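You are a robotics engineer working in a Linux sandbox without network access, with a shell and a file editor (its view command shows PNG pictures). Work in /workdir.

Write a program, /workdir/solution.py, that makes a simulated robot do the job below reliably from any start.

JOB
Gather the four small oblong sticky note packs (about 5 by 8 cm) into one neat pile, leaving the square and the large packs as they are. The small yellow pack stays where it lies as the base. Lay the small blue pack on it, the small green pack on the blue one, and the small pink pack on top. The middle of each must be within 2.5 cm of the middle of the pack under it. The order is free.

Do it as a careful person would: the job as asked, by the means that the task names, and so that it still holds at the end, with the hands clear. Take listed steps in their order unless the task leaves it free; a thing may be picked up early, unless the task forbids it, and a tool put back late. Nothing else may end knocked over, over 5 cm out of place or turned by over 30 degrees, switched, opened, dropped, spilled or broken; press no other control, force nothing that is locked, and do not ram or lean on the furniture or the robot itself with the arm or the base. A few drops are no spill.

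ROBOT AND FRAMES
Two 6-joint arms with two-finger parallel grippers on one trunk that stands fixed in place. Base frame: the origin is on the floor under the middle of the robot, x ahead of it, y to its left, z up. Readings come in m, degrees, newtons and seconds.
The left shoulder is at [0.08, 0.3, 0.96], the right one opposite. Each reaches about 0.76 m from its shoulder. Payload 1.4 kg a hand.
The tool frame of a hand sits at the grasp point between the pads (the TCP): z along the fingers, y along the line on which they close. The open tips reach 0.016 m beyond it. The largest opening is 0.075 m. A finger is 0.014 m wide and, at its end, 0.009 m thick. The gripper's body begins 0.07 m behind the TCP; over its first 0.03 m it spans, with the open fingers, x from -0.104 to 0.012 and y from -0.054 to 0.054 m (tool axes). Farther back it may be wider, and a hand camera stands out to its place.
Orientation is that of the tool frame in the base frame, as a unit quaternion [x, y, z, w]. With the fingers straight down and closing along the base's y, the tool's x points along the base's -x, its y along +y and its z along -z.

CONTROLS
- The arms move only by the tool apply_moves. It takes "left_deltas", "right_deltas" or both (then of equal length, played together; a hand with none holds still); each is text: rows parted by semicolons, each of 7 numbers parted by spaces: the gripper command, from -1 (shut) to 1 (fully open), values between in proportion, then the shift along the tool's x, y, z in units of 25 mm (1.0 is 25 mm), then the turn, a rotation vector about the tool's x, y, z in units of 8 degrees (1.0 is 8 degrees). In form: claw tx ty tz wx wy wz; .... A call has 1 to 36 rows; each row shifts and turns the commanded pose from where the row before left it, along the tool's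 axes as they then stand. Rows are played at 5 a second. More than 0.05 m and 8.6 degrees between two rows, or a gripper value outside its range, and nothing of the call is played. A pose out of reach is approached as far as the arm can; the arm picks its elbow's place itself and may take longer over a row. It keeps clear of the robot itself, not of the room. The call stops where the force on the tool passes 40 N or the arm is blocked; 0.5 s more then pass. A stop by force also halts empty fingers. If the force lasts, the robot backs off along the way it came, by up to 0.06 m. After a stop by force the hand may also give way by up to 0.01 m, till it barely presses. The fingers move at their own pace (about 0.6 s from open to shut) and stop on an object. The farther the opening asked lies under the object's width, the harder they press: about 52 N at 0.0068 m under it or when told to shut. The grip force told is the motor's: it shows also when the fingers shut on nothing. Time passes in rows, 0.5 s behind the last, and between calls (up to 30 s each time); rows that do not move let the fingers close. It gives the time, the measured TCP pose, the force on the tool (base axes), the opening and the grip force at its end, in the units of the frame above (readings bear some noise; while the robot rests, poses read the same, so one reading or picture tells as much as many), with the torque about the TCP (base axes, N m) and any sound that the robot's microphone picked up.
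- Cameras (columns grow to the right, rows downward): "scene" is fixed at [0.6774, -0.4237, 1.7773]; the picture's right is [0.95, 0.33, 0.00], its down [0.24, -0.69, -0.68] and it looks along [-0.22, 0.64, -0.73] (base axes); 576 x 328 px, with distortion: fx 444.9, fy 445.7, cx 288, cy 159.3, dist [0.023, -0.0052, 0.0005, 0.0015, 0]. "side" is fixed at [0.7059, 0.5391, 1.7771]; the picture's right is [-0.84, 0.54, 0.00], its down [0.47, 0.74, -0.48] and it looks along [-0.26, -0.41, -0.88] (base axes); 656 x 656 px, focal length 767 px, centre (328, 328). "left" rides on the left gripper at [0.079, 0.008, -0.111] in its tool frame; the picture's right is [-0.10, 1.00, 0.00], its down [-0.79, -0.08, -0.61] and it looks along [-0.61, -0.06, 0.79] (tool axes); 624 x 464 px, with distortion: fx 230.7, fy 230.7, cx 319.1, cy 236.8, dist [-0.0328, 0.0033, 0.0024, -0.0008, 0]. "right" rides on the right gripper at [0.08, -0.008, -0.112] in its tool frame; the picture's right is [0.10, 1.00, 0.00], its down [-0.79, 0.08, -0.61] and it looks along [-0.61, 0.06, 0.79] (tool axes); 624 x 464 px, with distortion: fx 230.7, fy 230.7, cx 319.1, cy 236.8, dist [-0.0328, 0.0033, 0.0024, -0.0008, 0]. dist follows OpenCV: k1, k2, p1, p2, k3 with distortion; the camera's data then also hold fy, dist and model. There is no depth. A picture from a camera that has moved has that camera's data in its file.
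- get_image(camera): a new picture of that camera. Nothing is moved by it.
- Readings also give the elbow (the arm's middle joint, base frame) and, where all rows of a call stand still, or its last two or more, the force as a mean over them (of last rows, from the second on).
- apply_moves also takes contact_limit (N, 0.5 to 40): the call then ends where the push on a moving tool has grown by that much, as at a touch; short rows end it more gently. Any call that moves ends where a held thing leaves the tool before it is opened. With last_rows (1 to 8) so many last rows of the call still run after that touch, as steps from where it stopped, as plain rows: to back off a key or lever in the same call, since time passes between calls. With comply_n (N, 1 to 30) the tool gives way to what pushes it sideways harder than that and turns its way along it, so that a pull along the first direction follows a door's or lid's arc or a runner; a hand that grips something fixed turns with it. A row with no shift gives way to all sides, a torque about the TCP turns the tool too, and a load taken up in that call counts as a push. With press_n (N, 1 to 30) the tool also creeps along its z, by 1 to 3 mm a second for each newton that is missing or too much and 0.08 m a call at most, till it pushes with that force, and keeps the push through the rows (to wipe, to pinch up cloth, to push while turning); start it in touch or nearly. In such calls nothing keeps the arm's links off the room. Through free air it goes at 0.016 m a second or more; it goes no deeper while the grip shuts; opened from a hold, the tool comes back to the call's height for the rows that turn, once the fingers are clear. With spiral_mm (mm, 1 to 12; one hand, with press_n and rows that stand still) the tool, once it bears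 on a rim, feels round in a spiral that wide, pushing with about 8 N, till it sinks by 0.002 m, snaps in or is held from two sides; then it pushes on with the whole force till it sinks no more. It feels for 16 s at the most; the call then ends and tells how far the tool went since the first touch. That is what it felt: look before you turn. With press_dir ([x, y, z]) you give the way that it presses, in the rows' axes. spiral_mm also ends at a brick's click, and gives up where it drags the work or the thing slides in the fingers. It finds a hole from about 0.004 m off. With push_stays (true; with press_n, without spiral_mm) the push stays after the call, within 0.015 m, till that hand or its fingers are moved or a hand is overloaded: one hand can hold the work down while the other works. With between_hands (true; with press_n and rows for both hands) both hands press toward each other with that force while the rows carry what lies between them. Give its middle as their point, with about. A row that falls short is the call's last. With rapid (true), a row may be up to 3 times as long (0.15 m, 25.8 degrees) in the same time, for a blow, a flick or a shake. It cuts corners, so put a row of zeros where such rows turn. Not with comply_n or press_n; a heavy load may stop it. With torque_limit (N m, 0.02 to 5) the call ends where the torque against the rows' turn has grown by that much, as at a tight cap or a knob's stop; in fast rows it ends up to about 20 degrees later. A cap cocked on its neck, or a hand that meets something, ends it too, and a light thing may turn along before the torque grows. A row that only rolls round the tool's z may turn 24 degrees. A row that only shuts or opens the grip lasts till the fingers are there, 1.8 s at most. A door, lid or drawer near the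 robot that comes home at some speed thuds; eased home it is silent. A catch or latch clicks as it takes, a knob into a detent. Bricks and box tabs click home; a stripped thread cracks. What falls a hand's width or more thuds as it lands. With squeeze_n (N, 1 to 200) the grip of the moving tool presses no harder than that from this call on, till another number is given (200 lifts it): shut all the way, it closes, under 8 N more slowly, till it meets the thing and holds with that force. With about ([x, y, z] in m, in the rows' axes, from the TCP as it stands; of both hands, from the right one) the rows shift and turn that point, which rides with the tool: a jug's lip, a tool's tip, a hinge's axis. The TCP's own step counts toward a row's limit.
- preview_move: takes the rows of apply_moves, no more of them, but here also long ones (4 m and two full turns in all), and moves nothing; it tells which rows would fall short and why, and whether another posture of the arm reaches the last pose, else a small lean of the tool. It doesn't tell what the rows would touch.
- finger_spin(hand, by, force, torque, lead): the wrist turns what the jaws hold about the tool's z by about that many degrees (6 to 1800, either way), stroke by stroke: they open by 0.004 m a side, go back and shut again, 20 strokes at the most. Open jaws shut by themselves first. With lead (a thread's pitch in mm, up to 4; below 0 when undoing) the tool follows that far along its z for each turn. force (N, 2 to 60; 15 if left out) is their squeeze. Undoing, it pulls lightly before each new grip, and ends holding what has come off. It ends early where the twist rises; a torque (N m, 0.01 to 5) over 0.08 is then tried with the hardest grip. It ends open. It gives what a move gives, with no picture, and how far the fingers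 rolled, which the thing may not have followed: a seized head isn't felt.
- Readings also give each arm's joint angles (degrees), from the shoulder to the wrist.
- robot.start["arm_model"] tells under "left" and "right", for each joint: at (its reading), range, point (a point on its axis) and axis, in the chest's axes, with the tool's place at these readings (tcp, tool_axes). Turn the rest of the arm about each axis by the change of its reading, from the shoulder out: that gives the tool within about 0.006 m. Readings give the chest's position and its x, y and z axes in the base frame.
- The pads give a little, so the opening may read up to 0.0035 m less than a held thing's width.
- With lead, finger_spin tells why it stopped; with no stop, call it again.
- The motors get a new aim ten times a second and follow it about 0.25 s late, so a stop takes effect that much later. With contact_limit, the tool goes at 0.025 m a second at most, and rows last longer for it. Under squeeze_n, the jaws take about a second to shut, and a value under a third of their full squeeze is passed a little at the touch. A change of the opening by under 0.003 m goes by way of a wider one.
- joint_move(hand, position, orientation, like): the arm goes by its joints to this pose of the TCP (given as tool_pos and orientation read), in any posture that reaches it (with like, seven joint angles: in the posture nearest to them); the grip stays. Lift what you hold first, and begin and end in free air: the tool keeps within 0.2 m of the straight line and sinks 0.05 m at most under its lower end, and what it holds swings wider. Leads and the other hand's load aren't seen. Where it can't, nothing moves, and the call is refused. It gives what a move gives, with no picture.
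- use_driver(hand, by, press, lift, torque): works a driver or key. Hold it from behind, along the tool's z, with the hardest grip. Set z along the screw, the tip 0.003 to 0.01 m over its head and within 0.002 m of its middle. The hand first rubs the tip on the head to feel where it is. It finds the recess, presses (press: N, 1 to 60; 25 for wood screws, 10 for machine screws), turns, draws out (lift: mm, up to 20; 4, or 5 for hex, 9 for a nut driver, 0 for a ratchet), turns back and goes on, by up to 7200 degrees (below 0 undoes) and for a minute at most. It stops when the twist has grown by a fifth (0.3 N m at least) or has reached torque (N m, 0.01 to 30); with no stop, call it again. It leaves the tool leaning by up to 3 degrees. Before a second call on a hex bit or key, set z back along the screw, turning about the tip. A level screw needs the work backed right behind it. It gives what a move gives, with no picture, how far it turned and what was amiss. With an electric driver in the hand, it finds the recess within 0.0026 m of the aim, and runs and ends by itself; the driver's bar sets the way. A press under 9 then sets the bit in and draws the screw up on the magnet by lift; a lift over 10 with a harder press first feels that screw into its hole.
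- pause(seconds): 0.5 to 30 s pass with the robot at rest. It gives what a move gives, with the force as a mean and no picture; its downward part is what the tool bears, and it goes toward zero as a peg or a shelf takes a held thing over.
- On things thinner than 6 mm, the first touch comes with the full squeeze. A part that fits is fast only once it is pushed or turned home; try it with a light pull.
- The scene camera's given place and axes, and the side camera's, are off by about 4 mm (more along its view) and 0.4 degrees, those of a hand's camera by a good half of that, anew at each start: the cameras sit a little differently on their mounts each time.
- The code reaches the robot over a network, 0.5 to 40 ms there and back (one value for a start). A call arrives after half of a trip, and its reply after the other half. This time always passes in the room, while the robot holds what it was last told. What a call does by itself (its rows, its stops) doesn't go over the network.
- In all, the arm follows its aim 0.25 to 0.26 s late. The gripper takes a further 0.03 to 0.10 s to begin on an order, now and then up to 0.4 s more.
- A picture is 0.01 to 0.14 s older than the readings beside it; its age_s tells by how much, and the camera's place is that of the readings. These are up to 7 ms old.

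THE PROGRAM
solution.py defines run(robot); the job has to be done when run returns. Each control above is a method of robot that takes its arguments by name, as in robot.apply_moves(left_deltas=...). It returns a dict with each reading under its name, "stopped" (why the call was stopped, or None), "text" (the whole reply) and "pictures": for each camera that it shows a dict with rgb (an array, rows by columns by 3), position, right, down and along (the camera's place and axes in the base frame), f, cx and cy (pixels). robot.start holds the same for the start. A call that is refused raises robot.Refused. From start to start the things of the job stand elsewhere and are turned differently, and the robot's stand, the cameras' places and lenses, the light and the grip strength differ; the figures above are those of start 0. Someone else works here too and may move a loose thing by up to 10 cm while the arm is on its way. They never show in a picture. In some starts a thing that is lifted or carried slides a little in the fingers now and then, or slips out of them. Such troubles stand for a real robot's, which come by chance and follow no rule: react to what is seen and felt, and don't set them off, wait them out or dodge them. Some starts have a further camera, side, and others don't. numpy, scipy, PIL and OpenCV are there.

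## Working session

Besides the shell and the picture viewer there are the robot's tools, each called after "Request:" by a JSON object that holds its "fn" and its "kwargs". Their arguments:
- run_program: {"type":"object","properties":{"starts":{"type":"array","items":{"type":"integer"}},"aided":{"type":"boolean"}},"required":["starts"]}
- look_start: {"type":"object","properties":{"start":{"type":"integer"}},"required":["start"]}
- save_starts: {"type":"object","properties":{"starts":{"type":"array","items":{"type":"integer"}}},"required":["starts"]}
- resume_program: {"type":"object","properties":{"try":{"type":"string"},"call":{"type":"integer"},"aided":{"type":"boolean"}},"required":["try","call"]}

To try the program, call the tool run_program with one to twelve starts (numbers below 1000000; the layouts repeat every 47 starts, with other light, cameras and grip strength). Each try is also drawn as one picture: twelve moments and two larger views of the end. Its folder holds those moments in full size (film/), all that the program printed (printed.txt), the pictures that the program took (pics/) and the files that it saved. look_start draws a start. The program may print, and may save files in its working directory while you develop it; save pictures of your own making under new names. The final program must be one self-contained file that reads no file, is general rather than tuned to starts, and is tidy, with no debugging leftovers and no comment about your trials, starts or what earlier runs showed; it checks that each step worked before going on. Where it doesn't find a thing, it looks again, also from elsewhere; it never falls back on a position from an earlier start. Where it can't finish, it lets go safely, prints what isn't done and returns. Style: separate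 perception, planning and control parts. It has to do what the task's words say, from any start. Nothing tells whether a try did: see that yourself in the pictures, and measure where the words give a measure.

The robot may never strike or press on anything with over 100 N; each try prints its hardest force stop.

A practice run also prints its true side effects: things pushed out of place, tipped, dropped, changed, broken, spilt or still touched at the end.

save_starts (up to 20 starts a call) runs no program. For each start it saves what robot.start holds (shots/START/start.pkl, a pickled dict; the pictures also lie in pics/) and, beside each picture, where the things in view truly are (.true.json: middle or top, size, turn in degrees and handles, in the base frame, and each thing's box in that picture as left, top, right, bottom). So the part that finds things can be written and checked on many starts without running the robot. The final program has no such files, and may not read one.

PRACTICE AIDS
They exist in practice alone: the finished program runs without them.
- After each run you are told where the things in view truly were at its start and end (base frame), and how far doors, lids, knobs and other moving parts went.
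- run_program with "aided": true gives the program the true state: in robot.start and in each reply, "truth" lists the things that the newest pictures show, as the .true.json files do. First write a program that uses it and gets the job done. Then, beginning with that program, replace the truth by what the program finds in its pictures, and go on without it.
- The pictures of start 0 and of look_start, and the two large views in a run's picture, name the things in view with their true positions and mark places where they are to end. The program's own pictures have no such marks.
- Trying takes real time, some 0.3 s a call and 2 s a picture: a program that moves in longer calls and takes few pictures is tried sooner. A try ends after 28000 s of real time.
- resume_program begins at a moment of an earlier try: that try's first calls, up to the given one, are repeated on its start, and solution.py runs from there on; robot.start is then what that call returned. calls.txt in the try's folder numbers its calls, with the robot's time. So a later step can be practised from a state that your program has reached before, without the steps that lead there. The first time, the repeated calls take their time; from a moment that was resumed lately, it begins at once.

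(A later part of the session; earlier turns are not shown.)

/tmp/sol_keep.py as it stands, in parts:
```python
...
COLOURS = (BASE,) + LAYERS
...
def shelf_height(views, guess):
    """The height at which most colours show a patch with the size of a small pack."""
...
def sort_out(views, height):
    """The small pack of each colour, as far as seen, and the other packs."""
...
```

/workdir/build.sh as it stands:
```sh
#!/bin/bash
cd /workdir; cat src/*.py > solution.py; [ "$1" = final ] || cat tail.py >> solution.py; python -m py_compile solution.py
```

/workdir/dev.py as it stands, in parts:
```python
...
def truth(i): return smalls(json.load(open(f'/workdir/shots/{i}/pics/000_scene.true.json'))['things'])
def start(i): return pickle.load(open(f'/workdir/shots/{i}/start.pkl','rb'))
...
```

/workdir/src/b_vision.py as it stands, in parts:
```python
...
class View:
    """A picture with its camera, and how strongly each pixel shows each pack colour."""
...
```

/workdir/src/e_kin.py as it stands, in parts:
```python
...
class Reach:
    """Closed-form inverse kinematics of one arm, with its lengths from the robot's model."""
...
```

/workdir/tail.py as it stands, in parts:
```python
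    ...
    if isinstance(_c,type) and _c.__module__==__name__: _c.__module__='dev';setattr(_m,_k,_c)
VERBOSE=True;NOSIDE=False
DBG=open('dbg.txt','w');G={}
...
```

View /workdir/m.png

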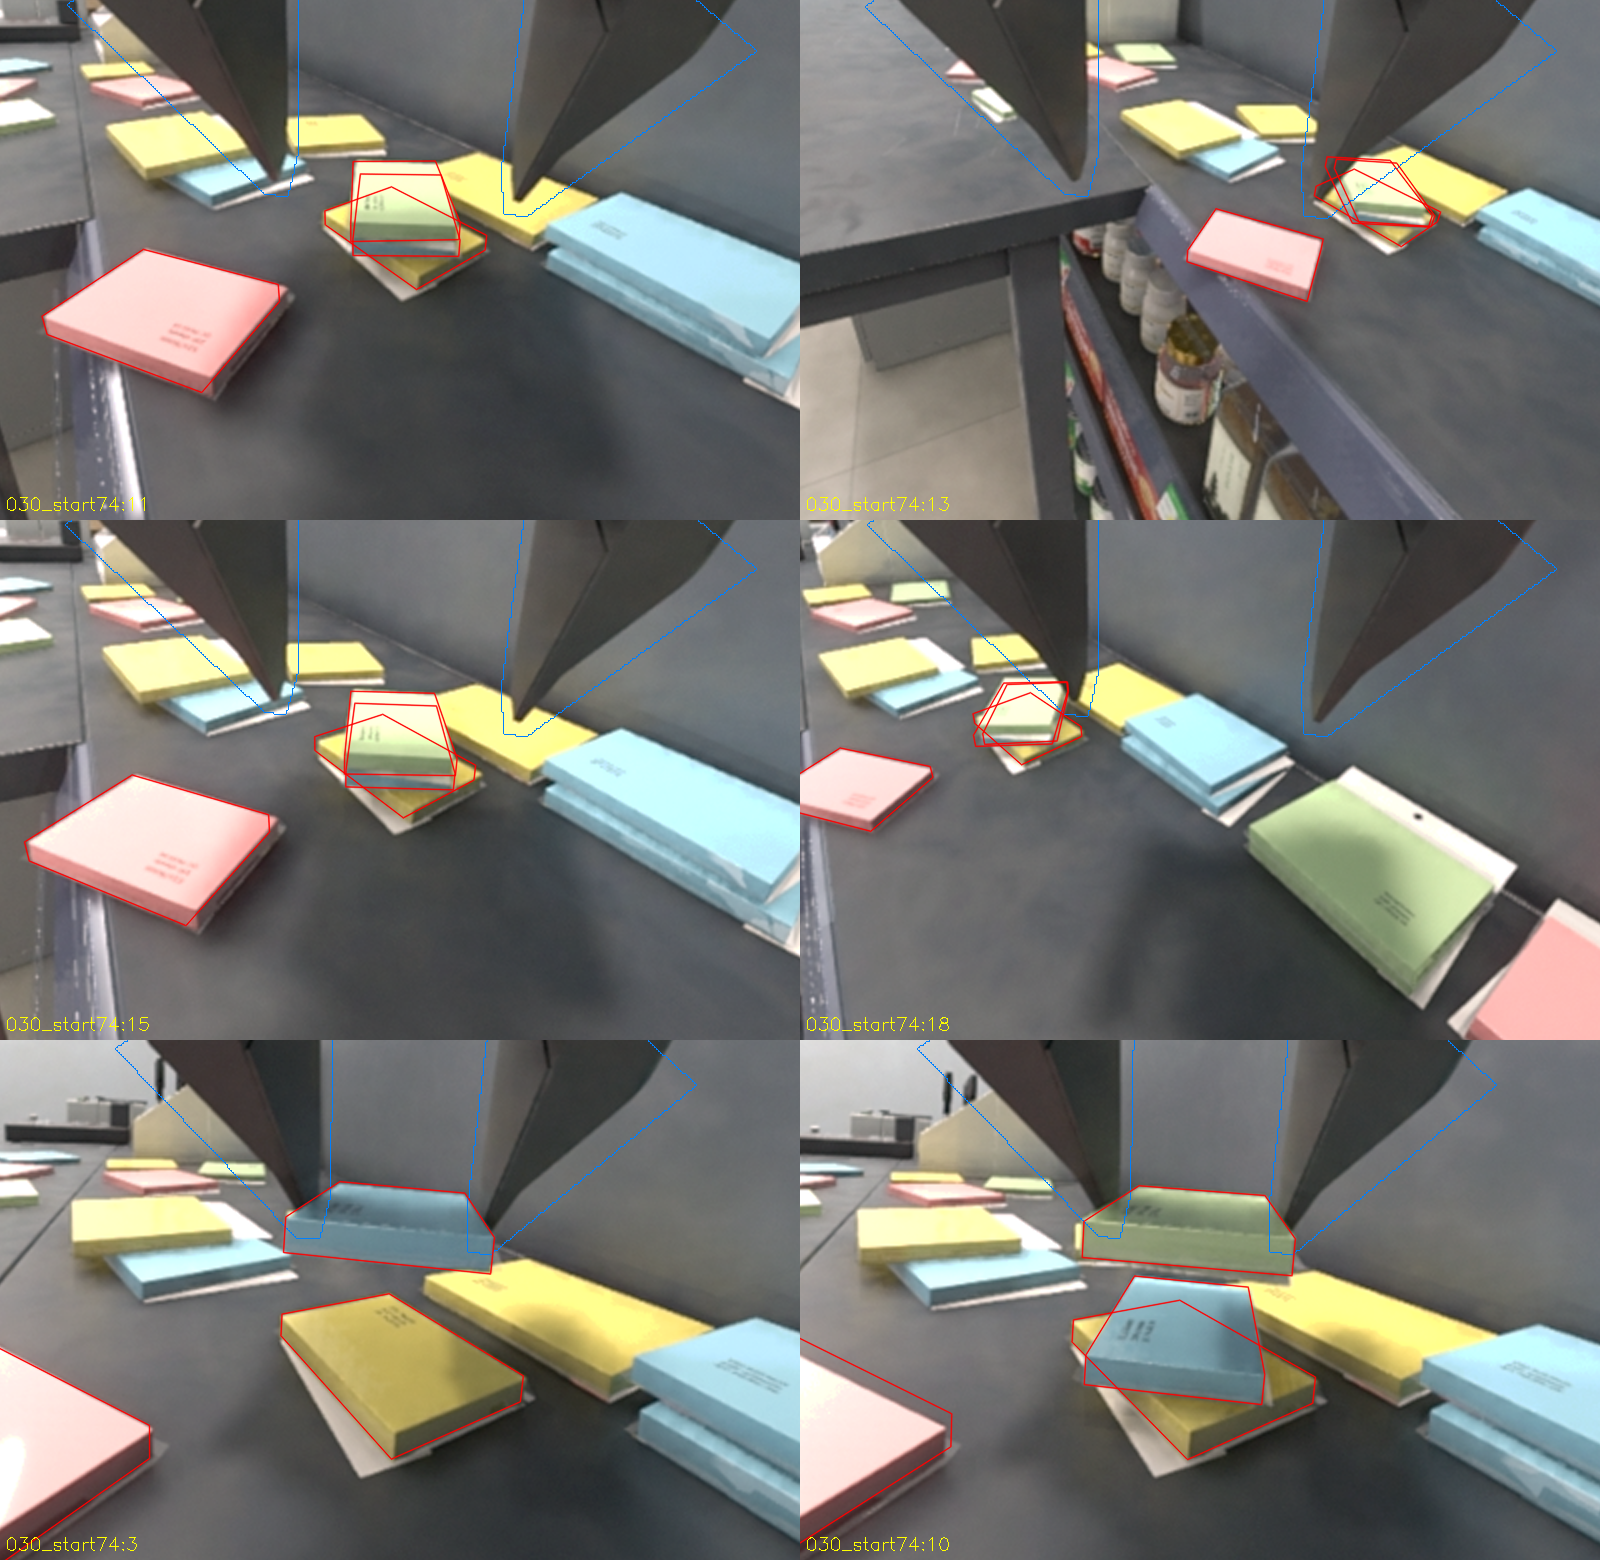

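```bash
cd /workdir; export OMP_NUM_THREADS=1; cat > rough.py <<'EOF'
from dev import *
import os,multiprocessing as mp
def one(i):
    cv2.setNumThreads(1);s=start(i);T=truth(i);out=[]
    for cams in (['scene'],['scene','side']):
        V=[View(s['pictures'][c]) for c in cams if c in s['pictures']];lev=Reach(s,'left').origin[2]
        h=shelf_height(V,lev);P,L=sort_out(V,h) if h else ({},[])
        bad=[c[0]+('-' if c not in P else '!%.0f'%(1000*np.hypot(*(P[c].foot-T[c]['centre'])[:2]))) for c in COLOURS if c in T and (c not in P or np.hypot(*(P[c].foot-T[c]['centre'])[:2])>0.03)]
        out.append((h and round((h-0.92)*1000),bad,len(L)))
    return i,out,'side' in s['pictures'],np.median(s['pictures']['left']['rgb']),np.median(s['pictures']['right']['rgb'])
if __name__=='__main__':
    I=[int(a) for a in sys.argv[1:]] or sorted(int(d) for d in os.listdir('shots'))
    with mp.Pool(2) as p: R=p.map(one,I)
    for r in R:
        if any(o[1] or o[0] is None or abs(o[0])>30 for o in r[1]): print(r[:2])
    print(len(R),'with side',sum(r[2] for r in R));print('bright',sorted([(int(r[3]),int(r[4]),r[0]) for r in R if r[0]>99])[::-1])
EOF
time python rough.py
```

```text
(5, [(44, ['y!40', 'b!38', 'g!36', 'p!43'], 16), (12, [], 19)])
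(7, [(48, [], 11), (8, [], 17)])
(9, [(48, ['y!54', 'b!49', 'g!48', 'p!53'], 13), (-4, [], 17)])
(10, [(28, ['y!41', 'b!38', 'g!37', 'p!39'], 14), (4, [], 19)])
(12, [(4, ['b-'], 9), (0, [], 13)])
(21, [(40, ['g!35'], 14), (0, [], 19)])
(22, [(64, ['y!55', 'b!48', 'g!46', 'p!55'], 18), (32, [], 21)])
(23, [(44, ['g!34'], 12), (8, [], 18)])
(26, [(36, ['y!46', 'b!41', 'g!35', 'p!402'], 16), (-8, [], 17)])
(27, [(28, ['p!31'], 19), (0, [], 24)])
(28, [(48, ['y!42', 'b!36', 'g!31', 'p!41'], 17), (12, [], 21)])
(30, [(16, ['y!31', 'p!30'], 16), (0, [], 19)])
(32, [(-4, ['b-'], 7), (-4, [], 17)])
(33, [(36, [], 15), (16, [], 24)])
(41, [(28, ['y!41', 'b!41', 'g!32', 'p!46'], 16), (4, [], 18)])
(121, [(28, ['g!31'], 12), (20, [], 20)])
(169, [(16, ['y-'], 10), (4, [], 17)])
(201, [(-16, ['y!34', 'p!31'], 15), (-4, [], 19)])
70 with side 70
bright [(105, 76, 205), (93, 85, 215), (91, 72, 121), (88, 78, 262), (88, 74, 216), (88, 67, 263), (88, 61, 309), (85, 81, 310), (83, 76, 203), (83, 60, 122), (80, 85, 169), (79, 58, 168), (73, 67, 209), (73, 60, 206), (72, 67, 200), (66, 50, 207), (64, 63, 204), (64, 63, 201), (64, 60, 202), (60, 73, 208)]
real	2m38.900s
user	5m5.140s
sys	0m3.024s
```

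```bash
cd /workdir; sed -i 's/NOSIDE=False/NOSIDE=True/' tail.py; ./build.sh
```

```text
(no output)
```

Request:
{"fn": "run_program", "kwargs": {"starts": [74,22,26,12,169,201,205,215,121,9], "aided": true}}

```text
start 74: the program ran to its end; ended at 254 s after 127 calls; force stops 0; side effects: none; picture: runs/032_start74/film.png
truly, at the start (base frame, m): small sticky note pack middle [0.522, -0.256, 0.925], turned 80.0 degrees; small sticky note pack middle [0.689, -0.219, 0.925], turned -127.0 degrees; small sticky note pack middle [0.488, -0.364, 0.925], turned -36.0 degrees; small sticky note pack middle [0.608, -0.142, 0.925], turned 83.0 degrees; bottle cap middle [0.384, -0.387, 0.826], turned -135.0 degrees; bottle cap middle [0.473, -0.297, 0.826], turned -139.0 degrees; bottle cap middle [0.339, -0.432, 0.826], turned -131.0 degrees; bottle cap middle [0.478, -0.366, 0.826], turned -135.0 degrees; bottle cap middle [0.518, -0.252, 0.826], turned -134.0 degrees; rice wine bottle middle [0.429, -0.342, 0.731], turned -130.0 degrees; rice wine bottle middle [0.384, -0.387, 0.731], turned -135.0 degrees; bottle cap middle [0.524, -0.321, 0.826], turned -131.0 degrees; rice wine bottle middle [0.473, -0.297, 0.731], turned -139.0 degrees; rice wine bottle middle [0.339, -0.432, 0.731], turned -131.0 degrees; square sticky note pack middle [0.427, -0.471, 0.925], turned -138.0 degrees; bottle cap middle [0.563, -0.208, 0.826], turned -136.0 degrees
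truly, at the end (base frame, m): small sticky note pack middle [0.689, -0.22, 0.935], turned 18.0 degrees; small sticky note pack middle [0.688, -0.22, 0.925], turned -127.0 degrees; small sticky note pack middle [0.693, -0.218, 0.945], turned 18.0 degrees; small sticky note pack middle [0.695, -0.225, 0.956], turned 16.0 degrees; bottle cap middle [0.518, -0.252, 0.826], turned -134.0 degrees; bottle cap middle [0.569, -0.275, 0.826], turned -135.0 degrees; bottle cap middle [0.563, -0.208, 0.826], turned -136.0 degrees; bottle cap middle [0.473, -0.297, 0.826], turned -139.0 degrees; bottle cap middle [0.524, -0.321, 0.826], turned -131.0 degrees; large sticky note pack middle [0.688, -0.363, 0.935], turned -135.0 degrees; large sticky note pack middle [0.679, -0.365, 0.925], turned -130.0 degrees; large sticky note pack middle [0.589, -0.463, 0.936], turned -139.0 degrees; large sticky note pack middle [0.582, -0.458, 0.925], turned -138.0 degrees; bottle cap middle [0.478, -0.366, 0.826], turned -135.0 degrees; bottle cap middle [0.608, -0.163, 0.826], turned -132.0 degrees; square sticky note pack middle [0.427, -0.471, 0.925], turned -138.0 degrees
The four small packs are piled: yellow, blue, green, pink.

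start 22: the program ran to its end; ended at 243 s after 121 calls; force stops 0; side effects: none; picture: runs/032_start22/film.png
truly, at the start (base frame, m): small sticky note pack middle [0.598, 0.184, 0.925], turned 74.0 degrees; small sticky note pack middle [0.692, 0.332, 0.925], turned -82.0 degrees; small sticky note pack middle [0.6, 0.076, 0.925], turned -139.0 degrees; small sticky note pack middle [0.578, 0.344, 0.925], turned -89.0 degrees; bottle cap middle [0.595, 0.315, 0.826], turned -87.0 degrees; bottle cap middle [0.595, 0.251, 0.826], turned -91.0 degrees; bottle cap middle [0.595, 0.188, 0.826], turned -89.0 degrees; face mask pouch middle [0.636, -0.238, 1.003], turned -94.0 degrees; rice wine bottle middle [0.595, 0.315, 0.731], turned -87.0 degrees; face mask pouch middle [0.643, -0.346, 1.001], turned -98.0 degrees; rice wine bottle middle [0.595, 0.251, 0.731], turned -91.0 degrees; bottle cap middle [0.595, 0.124, 0.826], turned -94.0 degrees; bottle cap middle [0.647, 0.208, 0.826], turned -90.0 degrees; rice wine bottle middle [0.595, 0.188, 0.731], turned -89.0 degrees; lid middle [0.61, 0.435, 0.722], turned -100.0 degrees; bottle cap middle [0.647, 0.143, 0.826], turned -86.0 degrees
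truly, at the end (base frame, m): small sticky note pack middle [0.694, 0.331, 0.935], turned -1.0 degrees; small sticky note pack middle [0.692, 0.332, 0.925], turned -82.0 degrees; small sticky note pack middle [0.697, 0.332, 0.945], turned 179.0 degrees; small sticky note pack middle [0.698, 0.334, 0.956], turned -179.0 degrees; extra large sticky note pack middle [0.635, 0.486, 0.925], turned -73.0 degrees; bottle cap middle [0.595, 0.315, 0.826], turned -87.0 degrees; large sticky note pack middle [0.627, 0.51, 0.935], turned -82.0 degrees; bottle cap middle [0.595, 0.251, 0.826], turned -91.0 degrees; face mask pouch middle [0.636, -0.238, 1.003], turned -94.0 degrees; face mask pouch middle [0.643, -0.346, 1.001], turned -98.0 degrees; bottle cap middle [0.595, 0.188, 0.826], turned -89.0 degrees; bottle cap middle [0.647, 0.208, 0.826], turned -90.0 degrees; large sticky note pack middle [0.787, 0.344, 0.925], turned -84.0 degrees; face mask pouch middle [0.687, -0.221, 0.998], turned -92.0 degrees; bottle cap middle [0.595, -0.066, 0.826], turned -86.0 degrees; large sticky note pack middle [0.793, 0.229, 0.935], turned -90.0 degrees
The four small packs are piled: yellow, blue, green, pink.

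start 26: the program ran to its end; ended at 176 s after 87 calls; force stops 0; side effects: none; picture: runs/032_start26/film.png
truly, at the start (base frame, m): small sticky note pack middle [0.558, 0.196, 0.925], turned -69.0 degrees; small sticky note pack middle [0.626, 0.335, 0.925], turned -76.0 degrees; small sticky note pack middle [0.535, 0.052, 0.925], turned 117.0 degrees; small sticky note pack middle [0.544, 0.335, 0.925], turned -90.0 degrees; bottle cap middle [0.545, 0.315, 0.826], turned -87.0 degrees; bottle cap middle [0.545, 0.251, 0.826], turned -91.0 degrees; bottle cap middle [0.545, 0.188, 0.826], turned -89.0 degrees; bottle cap middle [0.597, 0.208, 0.826], turned -90.0 degrees; rice wine bottle middle [0.545, 0.315, 0.731], turned -87.0 degrees; rice wine bottle middle [0.545, 0.251, 0.731], turned -91.0 degrees; bottle cap middle [0.545, 0.124, 0.826], turned -94.0 degrees; rice wine bottle middle [0.545, 0.188, 0.731], turned -89.0 degrees; bottle cap middle [0.597, 0.143, 0.826], turned -86.0 degrees; lid middle [0.56, 0.435, 0.722], turned -100.0 degrees; extra large sticky note pack middle [0.585, 0.486, 0.925], turned -73.0 degrees; large sticky note pack middle [0.577, 0.51, 0.935], turned -82.0 degrees
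truly, at the end (base frame, m): small sticky note pack middle [0.634, 0.335, 0.935], turned -41.0 degrees; small sticky note pack middle [0.626, 0.335, 0.925], turned -76.0 degrees; small sticky note pack middle [0.636, 0.334, 0.945], turned 139.0 degrees; small sticky note pack middle [0.634, 0.338, 0.956], turned 145.0 degrees; extra large sticky note pack middle [0.585, 0.486, 0.925], turned -73.0 degrees; large sticky note pack middle [0.577, 0.51, 0.935], turned -82.0 degrees; bottle cap middle [0.545, 0.315, 0.826], turned -87.0 degrees; bottle cap middle [0.545, 0.251, 0.826], turned -91.0 degrees; large sticky note pack middle [0.737, 0.344, 0.925], turned -84.0 degrees; bottle cap middle [0.545, 0.188, 0.826], turned -89.0 degrees; bottle cap middle [0.597, 0.208, 0.826], turned -90.0 degrees; large sticky note pack middle [0.743, 0.229, 0.935], turned -90.0 degrees; square sticky note pack middle [0.691, 0.5, 0.925], turned -105.0 degrees; large sticky note pack middle [0.738, 0.222, 0.925], turned -85.0 degrees; face mask pouch middle [0.586, -0.238, 1.003], turned -94.0 degrees; face mask pouch middle [0.593, -0.346, 1.001], turned -98.0 degrees
The four small packs are piled: yellow, blue, green, pink.

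start 12: the program ran to its end; ended at 165 s after 85 calls; force stops 0; side effects: none; picture: runs/032_start12/film.png
truly, at the start (base frame, m): small sticky note pack middle [0.528, 0.197, 0.925], turned 78.0 degrees; small sticky note pack middle [0.626, 0.305, 0.925], turned -92.0 degrees; small sticky note pack middle [0.575, 0.054, 0.925], turned -2.0 degrees; small sticky note pack middle [0.52, 0.325, 0.925], turned -94.0 degrees; bottle cap middle [0.545, 0.315, 0.826], turned -87.0 degrees; bottle cap middle [0.545, 0.251, 0.826], turned -91.0 degrees; bottle cap middle [0.545, 0.188, 0.826], turned -89.0 degrees; bottle cap middle [0.597, 0.208, 0.826], turned -90.0 degrees; rice wine bottle middle [0.545, 0.315, 0.731], turned -87.0 degrees; rice wine bottle middle [0.545, 0.251, 0.731], turned -91.0 degrees; bottle cap middle [0.545, 0.124, 0.826], turned -94.0 degrees; rice wine bottle middle [0.545, 0.188, 0.731], turned -89.0 degrees; bottle cap middle [0.597, 0.143, 0.826], turned -86.0 degrees; lid middle [0.56, 0.435, 0.722], turned -100.0 degrees; extra large sticky note pack middle [0.585, 0.486, 0.925], turned -73.0 degrees; large sticky note pack middle [0.577, 0.51, 0.935], turned -82.0 degrees
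truly, at the end (base frame, m): small sticky note pack middle [0.632, 0.302, 0.935], turned -131.0 degrees; small sticky note pack middle [0.626, 0.305, 0.925], turned -92.0 degrees; small sticky note pack middle [0.633, 0.303, 0.945], turned 43.0 degrees; small sticky note pack middle [0.633, 0.307, 0.956], turned -141.0 degrees; extra large sticky note pack middle [0.585, 0.486, 0.925], turned -73.0 degrees; bottle cap middle [0.545, 0.251, 0.826], turned -91.0 degrees; large sticky note pack middle [0.577, 0.51, 0.935], turned -82.0 degrees; large sticky note pack middle [0.737, 0.344, 0.925], turned -84.0 degrees; bottle cap middle [0.545, 0.188, 0.826], turned -89.0 degrees; bottle cap middle [0.597, 0.208, 0.826], turned -90.0 degrees; large sticky note pack middle [0.743, 0.229, 0.935], turned -90.0 degrees; large sticky note pack middle [0.738, 0.222, 0.925], turned -85.0 degrees; bottle cap middle [0.597, 0.143, 0.826], turned -86.0 degrees; bottle cap middle [0.545, 0.124, 0.826], turned -94.0 degrees; square sticky note pack middle [0.691, 0.5, 0.925], turned -105.0 degrees; face mask pouch middle [0.586, -0.238, 1.003], turned -94.0 degrees
The four small packs are piled: yellow, blue, green, pink.

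start 169: the program ran to its end; ended at 259 s after 111 calls; force stops 0; side effects: none; picture: runs/032_start169/film.png
truly, at the start (base frame, m): small sticky note pack middle [0.52, -0.281, 0.925], turned 126.0 degrees; small sticky note pack middle [0.689, -0.219, 0.925], turned -127.0 degrees; small sticky note pack middle [0.488, -0.377, 0.925], turned -25.0 degrees; small sticky note pack middle [0.608, -0.139, 0.925], turned -103.0 degrees; bottle cap middle [0.384, -0.387, 0.826], turned -135.0 degrees; bottle cap middle [0.473, -0.297, 0.826], turned -139.0 degrees; bottle cap middle [0.339, -0.432, 0.826], turned -131.0 degrees; bottle cap middle [0.432, -0.412, 0.826], turned -131.0 degrees; bottle cap middle [0.518, -0.252, 0.826], turned -134.0 degrees; rice wine bottle middle [0.429, -0.342, 0.731], turned -130.0 degrees; bottle cap middle [0.387, -0.458, 0.826], turned -138.0 degrees; rice wine bottle middle [0.384, -0.387, 0.731], turned -135.0 degrees; rice wine bottle middle [0.473, -0.297, 0.731], turned -139.0 degrees; rice wine bottle middle [0.339, -0.432, 0.731], turned -131.0 degrees; square sticky note pack middle [0.427, -0.471, 0.925], turned -138.0 degrees; bottle cap middle [0.563, -0.208, 0.826], turned -136.0 degrees
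truly, at the end (base frame, m): small sticky note pack middle [0.691, -0.221, 0.935], turned -161.0 degrees; small sticky note pack middle [0.689, -0.219, 0.925], turned -127.0 degrees; small sticky note pack middle [0.692, -0.221, 0.945], turned 12.0 degrees; small sticky note pack middle [0.694, -0.218, 0.956], turned -168.0 degrees; bottle cap middle [0.518, -0.252, 0.826], turned -134.0 degrees; bottle cap middle [0.563, -0.208, 0.826], turned -136.0 degrees; bottle cap middle [0.569, -0.275, 0.826], turned -135.0 degrees; large sticky note pack middle [0.679, -0.365, 0.925], turned -130.0 degrees; large sticky note pack middle [0.688, -0.363, 0.935], turned -135.0 degrees; large sticky note pack middle [0.589, -0.463, 0.936], turned -139.0 degrees; bottle cap middle [0.608, -0.163, 0.826], turned -132.0 degrees; large sticky note pack middle [0.582, -0.458, 0.925], turned -138.0 degrees; square sticky note pack middle [0.427, -0.471, 0.925], turned -138.0 degrees; large sticky note pack middle [0.764, -0.278, 0.925], turned -129.0 degrees; large sticky note pack middle [0.498, -0.547, 0.935], turned -139.0 degrees; large sticky note pack middle [0.496, -0.54, 0.925], turned -139.0 degrees
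The four small packs are piled: yellow, blue, green, pink.

start 201: the program ran to its end; ended at 215 s after 91 calls; force stops 0; side effects: none; picture: runs/032_start201/film.png
truly, at the start (base frame, m): small sticky note pack middle [0.588, 0.238, 0.925], turned -117.0 degrees; small sticky note pack middle [0.642, 0.382, 0.925], turned -82.0 degrees; small sticky note pack middle [0.586, 0.107, 0.925], turned -2.0 degrees; small sticky note pack middle [0.544, 0.385, 0.925], turned -90.0 degrees; bottle cap middle [0.545, 0.301, 0.826], turned -91.0 degrees; bottle cap middle [0.545, 0.238, 0.826], turned -89.0 degrees; bottle cap middle [0.545, 0.365, 0.826], turned -87.0 degrees; bottle cap middle [0.545, 0.174, 0.826], turned -94.0 degrees; bottle cap middle [0.597, 0.258, 0.826], turned -90.0 degrees; rice wine bottle middle [0.545, 0.301, 0.731], turned -91.0 degrees; bottle cap middle [0.597, 0.193, 0.826], turned -86.0 degrees; rice wine bottle middle [0.545, 0.238, 0.731], turned -89.0 degrees; rice wine bottle middle [0.545, 0.365, 0.731], turned -87.0 degrees; bottle cap middle [0.545, 0.111, 0.826], turned -85.0 degrees; rice wine bottle middle [0.545, 0.174, 0.731], turned -94.0 degrees; bottle cap middle [0.597, 0.129, 0.826], turned -90.0 degrees
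truly, at the end (base frame, m): small sticky note pack middle [0.65, 0.383, 0.935], turned -139.0 degrees; small sticky note pack middle [0.642, 0.382, 0.925], turned -82.0 degrees; small sticky note pack middle [0.649, 0.384, 0.945], turned 36.0 degrees; small sticky note pack middle [0.651, 0.388, 0.956], turned -147.0 degrees; extra large sticky note pack middle [0.585, 0.536, 0.925], turned -73.0 degrees; large sticky note pack middle [0.577, 0.56, 0.935], turned -82.0 degrees; bottle cap middle [0.545, 0.238, 0.826], turned -89.0 degrees; bottle cap middle [0.597, 0.258, 0.826], turned -90.0 degrees; large sticky note pack middle [0.737, 0.394, 0.925], turned -84.0 degrees; large sticky note pack middle [0.743, 0.279, 0.935], turned -90.0 degrees; large sticky note pack middle [0.738, 0.272, 0.925], turned -85.0 degrees; face mask pouch middle [0.593, -0.296, 1.001], turned -98.0 degrees; square sticky note pack middle [0.691, 0.55, 0.925], turned -105.0 degrees; bottle cap middle [0.545, 0.174, 0.826], turned -94.0 degrees; bottle cap middle [0.597, 0.193, 0.826], turned -86.0 degrees; face mask pouch middle [0.586, -0.188, 1.003], turned -94.0 degrees
The four small packs are piled: yellow, blue, green, pink.

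start 205: the program ran to its end; ended at 361 s after 164 calls; force stops 0; side effects: none; picture: runs/032_start205/film.png
truly, at the start (base frame, m): small sticky note pack middle [0.583, 0.172, 0.925], turned -160.0 degrees; small sticky note pack middle [0.679, 0.316, 0.925], turned 82.0 degrees; small sticky note pack middle [0.589, 0.021, 0.925], turned -110.0 degrees; small sticky note pack middle [0.584, 0.353, 0.925], turned 97.0 degrees; bottle cap middle [0.595, 0.315, 0.826], turned -87.0 degrees; bottle cap middle [0.595, 0.251, 0.826], turned -91.0 degrees; bottle cap middle [0.595, 0.188, 0.826], turned -89.0 degrees; face mask pouch middle [0.636, -0.238, 1.003], turned -94.0 degrees; face mask pouch middle [0.643, -0.346, 1.001], turned -98.0 degrees; rice wine bottle middle [0.595, 0.315, 0.731], turned -87.0 degrees; bottle cap middle [0.595, 0.124, 0.826], turned -94.0 degrees; rice wine bottle middle [0.595, 0.251, 0.731], turned -91.0 degrees; bottle cap middle [0.647, 0.208, 0.826], turned -90.0 degrees; rice wine bottle middle [0.595, 0.188, 0.731], turned -89.0 degrees; bottle cap middle [0.647, 0.143, 0.826], turned -86.0 degrees; face mask pouch middle [0.687, -0.221, 0.998], turned -92.0 degrees
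truly, at the end (base frame, m): small sticky note pack middle [0.677, 0.315, 0.935], turned -155.0 degrees; small sticky note pack middle [0.679, 0.316, 0.925], turned 82.0 degrees; small sticky note pack middle [0.679, 0.316, 0.945], turned -166.0 degrees; small sticky note pack middle [0.678, 0.316, 0.956], turned -168.0 degrees; bottle cap middle [0.595, 0.251, 0.826], turned -91.0 degrees; extra large sticky note pack middle [0.635, 0.486, 0.925], turned -73.0 degrees; large sticky note pack middle [0.627, 0.51, 0.935], turned -82.0 degrees; face mask pouch middle [0.636, -0.238, 1.003], turned -94.0 degrees; face mask pouch middle [0.643, -0.346, 1.001], turned -98.0 degrees; bottle cap middle [0.595, 0.188, 0.826], turned -89.0 degrees; bottle cap middle [0.647, 0.208, 0.826], turned -90.0 degrees; face mask pouch middle [0.687, -0.221, 0.998], turned -92.0 degrees; bottle cap middle [0.595, 0.124, 0.826], turned -94.0 degrees; large sticky note pack middle [0.787, 0.344, 0.925], turned -84.0 degrees; bottle cap middle [0.647, 0.143, 0.826], turned -86.0 degrees; large sticky note pack middle [0.793, 0.229, 0.935], turned -90.0 degrees
The four small packs are piled: yellow, blue, green, pink.

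start 215: the program ran to its end; ended at 194 s after 93 calls; force stops 0; side effects: none; picture: runs/032_start215/film.png
truly, at the start (base frame, m): small sticky note pack middle [0.522, -0.256, 0.925], turned 80.0 degrees; small sticky note pack middle [0.689, -0.219, 0.925], turned -127.0 degrees; small sticky note pack middle [0.488, -0.364, 0.925], turned -36.0 degrees; small sticky note pack middle [0.608, -0.142, 0.925], turned 83.0 degrees; bottle cap middle [0.384, -0.387, 0.826], turned -135.0 degrees; bottle cap middle [0.473, -0.297, 0.826], turned -139.0 degrees; bottle cap middle [0.339, -0.432, 0.826], turned -131.0 degrees; bottle cap middle [0.478, -0.366, 0.826], turned -135.0 degrees; bottle cap middle [0.518, -0.252, 0.826], turned -134.0 degrees; rice wine bottle middle [0.429, -0.342, 0.731], turned -130.0 degrees; rice wine bottle middle [0.384, -0.387, 0.731], turned -135.0 degrees; bottle cap middle [0.524, -0.321, 0.826], turned -131.0 degrees; rice wine bottle middle [0.473, -0.297, 0.731], turned -139.0 degrees; rice wine bottle middle [0.339, -0.432, 0.731], turned -131.0 degrees; square sticky note pack middle [0.427, -0.471, 0.925], turned -138.0 degrees; bottle cap middle [0.563, -0.208, 0.826], turned -136.0 degrees
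truly, at the end (base frame, m): small sticky note pack middle [0.691, -0.218, 0.935], turned 17.0 degrees; small sticky note pack middle [0.689, -0.219, 0.925], turned -127.0 degrees; small sticky note pack middle [0.69, -0.221, 0.945], turned 17.0 degrees; small sticky note pack middle [0.697, -0.222, 0.956], turned 18.0 degrees; bottle cap middle [0.518, -0.252, 0.826], turned -134.0 degrees; bottle cap middle [0.563, -0.208, 0.826], turned -136.0 degrees; bottle cap middle [0.569, -0.275, 0.826], turned -135.0 degrees; bottle cap middle [0.473, -0.297, 0.826], turned -139.0 degrees; bottle cap middle [0.524, -0.321, 0.826], turned -131.0 degrees; large sticky note pack middle [0.688, -0.363, 0.935], turned -135.0 degrees; large sticky note pack middle [0.679, -0.365, 0.925], turned -130.0 degrees; large sticky note pack middle [0.589, -0.463, 0.936], turned -139.0 degrees; bottle cap middle [0.608, -0.163, 0.826], turned -132.0 degrees; large sticky note pack middle [0.582, -0.458, 0.925], turned -138.0 degrees; bottle cap middle [0.478, -0.366, 0.826], turned -135.0 degrees; square sticky note pack middle [0.427, -0.471, 0.925], turned -138.0 degrees
The four small packs are piled: yellow, blue, green, pink.

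start 121: the program ran to its end; ended at 205 s after 92 calls; force stops 0; side effects: none; picture: runs/032_start121/film.png
truly, at the start (base frame, m): small sticky note pack middle [0.522, -0.256, 0.925], turned 80.0 degrees; small sticky note pack middle [0.689, -0.219, 0.925], turned -127.0 degrees; small sticky note pack middle [0.488, -0.364, 0.925], turned -36.0 degrees; small sticky note pack middle [0.608, -0.142, 0.925], turned 83.0 degrees; bottle cap middle [0.384, -0.387, 0.826], turned -135.0 degrees; bottle cap middle [0.473, -0.297, 0.826], turned -139.0 degrees; bottle cap middle [0.339, -0.432, 0.826], turned -131.0 degrees; bottle cap middle [0.478, -0.366, 0.826], turned -135.0 degrees; bottle cap middle [0.518, -0.252, 0.826], turned -134.0 degrees; rice wine bottle middle [0.429, -0.342, 0.731], turned -130.0 degrees; rice wine bottle middle [0.384, -0.387, 0.731], turned -135.0 degrees; bottle cap middle [0.524, -0.321, 0.826], turned -131.0 degrees; rice wine bottle middle [0.473, -0.297, 0.731], turned -139.0 degrees; rice wine bottle middle [0.339, -0.432, 0.731], turned -131.0 degrees; square sticky note pack middle [0.427, -0.471, 0.925], turned -138.0 degrees; bottle cap middle [0.563, -0.208, 0.826], turned -136.0 degrees
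truly, at the end (base frame, m): small sticky note pack middle [0.693, -0.221, 0.935], turned 14.0 degrees; small sticky note pack middle [0.689, -0.219, 0.925], turned -127.0 degrees; small sticky note pack middle [0.693, -0.221, 0.945], turned 15.0 degrees; small sticky note pack middle [0.694, -0.224, 0.956], turned 11.0 degrees; bottle cap middle [0.518, -0.252, 0.826], turned -134.0 degrees; bottle cap middle [0.563, -0.208, 0.826], turned -136.0 degrees; bottle cap middle [0.569, -0.275, 0.826], turned -135.0 degrees; bottle cap middle [0.473, -0.297, 0.826], turned -139.0 degrees; bottle cap middle [0.524, -0.321, 0.826], turned -131.0 degrees; large sticky note pack middle [0.688, -0.363, 0.935], turned -135.0 degrees; large sticky note pack middle [0.679, -0.365, 0.925], turned -130.0 degrees; large sticky note pack middle [0.589, -0.463, 0.936], turned -139.0 degrees; large sticky note pack middle [0.582, -0.458, 0.925], turned -138.0 degrees; bottle cap middle [0.608, -0.163, 0.826], turned -132.0 degrees; bottle cap middle [0.478, -0.366, 0.826], turned -135.0 degrees; square sticky note pack middle [0.427, -0.471, 0.925], turned -138.0 degrees
The four small packs are piled: yellow, blue, green, pink.

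start 9: the program ran to its end; ended at 199 s after 104 calls; force stops 0; side effects: none; picture: runs/032_start9/film.png
truly, at the start (base frame, m): small sticky note pack middle [0.546, 0.189, 0.925], turned -155.0 degrees; small sticky note pack middle [0.642, 0.332, 0.925], turned -82.0 degrees; small sticky note pack middle [0.533, 0.086, 0.925], turned -108.0 degrees; small sticky note pack middle [0.535, 0.322, 0.925], turned -38.0 degrees; bottle cap middle [0.545, 0.315, 0.826], turned -87.0 degrees; bottle cap middle [0.545, 0.251, 0.826], turned -91.0 degrees; bottle cap middle [0.545, 0.188, 0.826], turned -89.0 degrees; bottle cap middle [0.597, 0.208, 0.826], turned -90.0 degrees; rice wine bottle middle [0.545, 0.315, 0.731], turned -87.0 degrees; rice wine bottle middle [0.545, 0.251, 0.731], turned -91.0 degrees; bottle cap middle [0.545, 0.124, 0.826], turned -94.0 degrees; rice wine bottle middle [0.545, 0.188, 0.731], turned -89.0 degrees; bottle cap middle [0.597, 0.143, 0.826], turned -86.0 degrees; lid middle [0.56, 0.435, 0.722], turned -100.0 degrees; extra large sticky note pack middle [0.585, 0.486, 0.925], turned -73.0 degrees; large sticky note pack middle [0.577, 0.51, 0.935], turned -82.0 degrees
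truly, at the end (base frame, m): small sticky note pack middle [0.646, 0.336, 0.935], turned 150.0 degrees; small sticky note pack middle [0.642, 0.332, 0.925], turned -82.0 degrees; small sticky note pack middle [0.65, 0.332, 0.945], turned -30.0 degrees; small sticky note pack middle [0.65, 0.33, 0.956], turned -27.0 degrees; extra large sticky note pack middle [0.585, 0.486, 0.925], turned -73.0 degrees; large sticky note pack middle [0.577, 0.51, 0.935], turned -82.0 degrees; bottle cap middle [0.545, 0.315, 0.826], turned -87.0 degrees; bottle cap middle [0.545, 0.251, 0.826], turned -91.0 degrees; large sticky note pack middle [0.737, 0.344, 0.925], turned -84.0 degrees; bottle cap middle [0.545, 0.188, 0.826], turned -89.0 degrees; bottle cap middle [0.597, 0.208, 0.826], turned -90.0 degrees; large sticky note pack middle [0.743, 0.229, 0.935], turned -90.0 degrees; large sticky note pack middle [0.738, 0.222, 0.925], turned -85.0 degrees; square sticky note pack middle [0.691, 0.5, 0.925], turned -105.0 degrees; face mask pouch middle [0.586, -0.238, 1.003], turned -94.0 degrees; face mask pouch middle [0.593, -0.346, 1.001], turned -98.0 degrees
The four small packs are piled: yellow, blue, green, pink.
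```

```bash
cd /workdir && python sm.py 032 && wc -l src/*.py && cat build.sh
```

```text
032_start9 S lag -12..7 | 6/10 6/10 2/11 y0 |  Sc kb pl i kg pl i kp pl SLIP i kp pl i i L
032_start12 S lag -13..6 | 7/10 1/10 4/11 y0 |  Sc kb pl i kg pl i kp pl i i L
032_start22 S lag -15..7 | 2/10 3/10 2/11 y0 |  Sc PUSHb kb pl SLIP i kb pl i kg pl i kp pl i i L
032_start26 S lag -13..6 | 8/10 2/10 4/11 y0 |  Sc kb pl i kg pl i kp pl i i L
032_start74 S lag -16..6 | 1/10 4/10 7/11 y1 |  Sc kb pl SLIP i kb pl i kg pl i kp pl SLIP i kp pl i i L
032_start121 S lag -12..4 | 4/10 0/10 3/11 y0 |  Sc kb pl i kg pl i kp pl i i L
032_start169 S lag -11..8 | 3/10 1/10 4/11 y0 |  Sc kb pl i kg pl i kg kp SEEK kp pl i i L
032_start201 S lag -10..6 | 8/10 1/10 4/11 y0 |  Sc kb pl i kg pl i kp pl i i L
032_start205 S lag -14..7 | 2/10 2/10 1/11 y0 |  Scc kb pl i PUSHg PUSHg kg pl i PUSHp kp pl i i L
032_start215 S lag -11..6 | 2/10 3/10 7/11 y0 |  Sc kb pl i kg pl i kp pl i i L
   58 src/a_head.py
  447 src/b_vision.py
  104 src/c_scene.py
  360 src/d_eyes.py
  119 src/e_kin.py
  186 src/f_plan.py
  165 src/g_arm.py
  279 src/h_job.py
 1718 total
#!/bin/bash
cd /workdir; cat src/*.py > solution.py; [ "$1" = final ] || cat tail.py >> solution.py; python -m py_compile solution.py
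```

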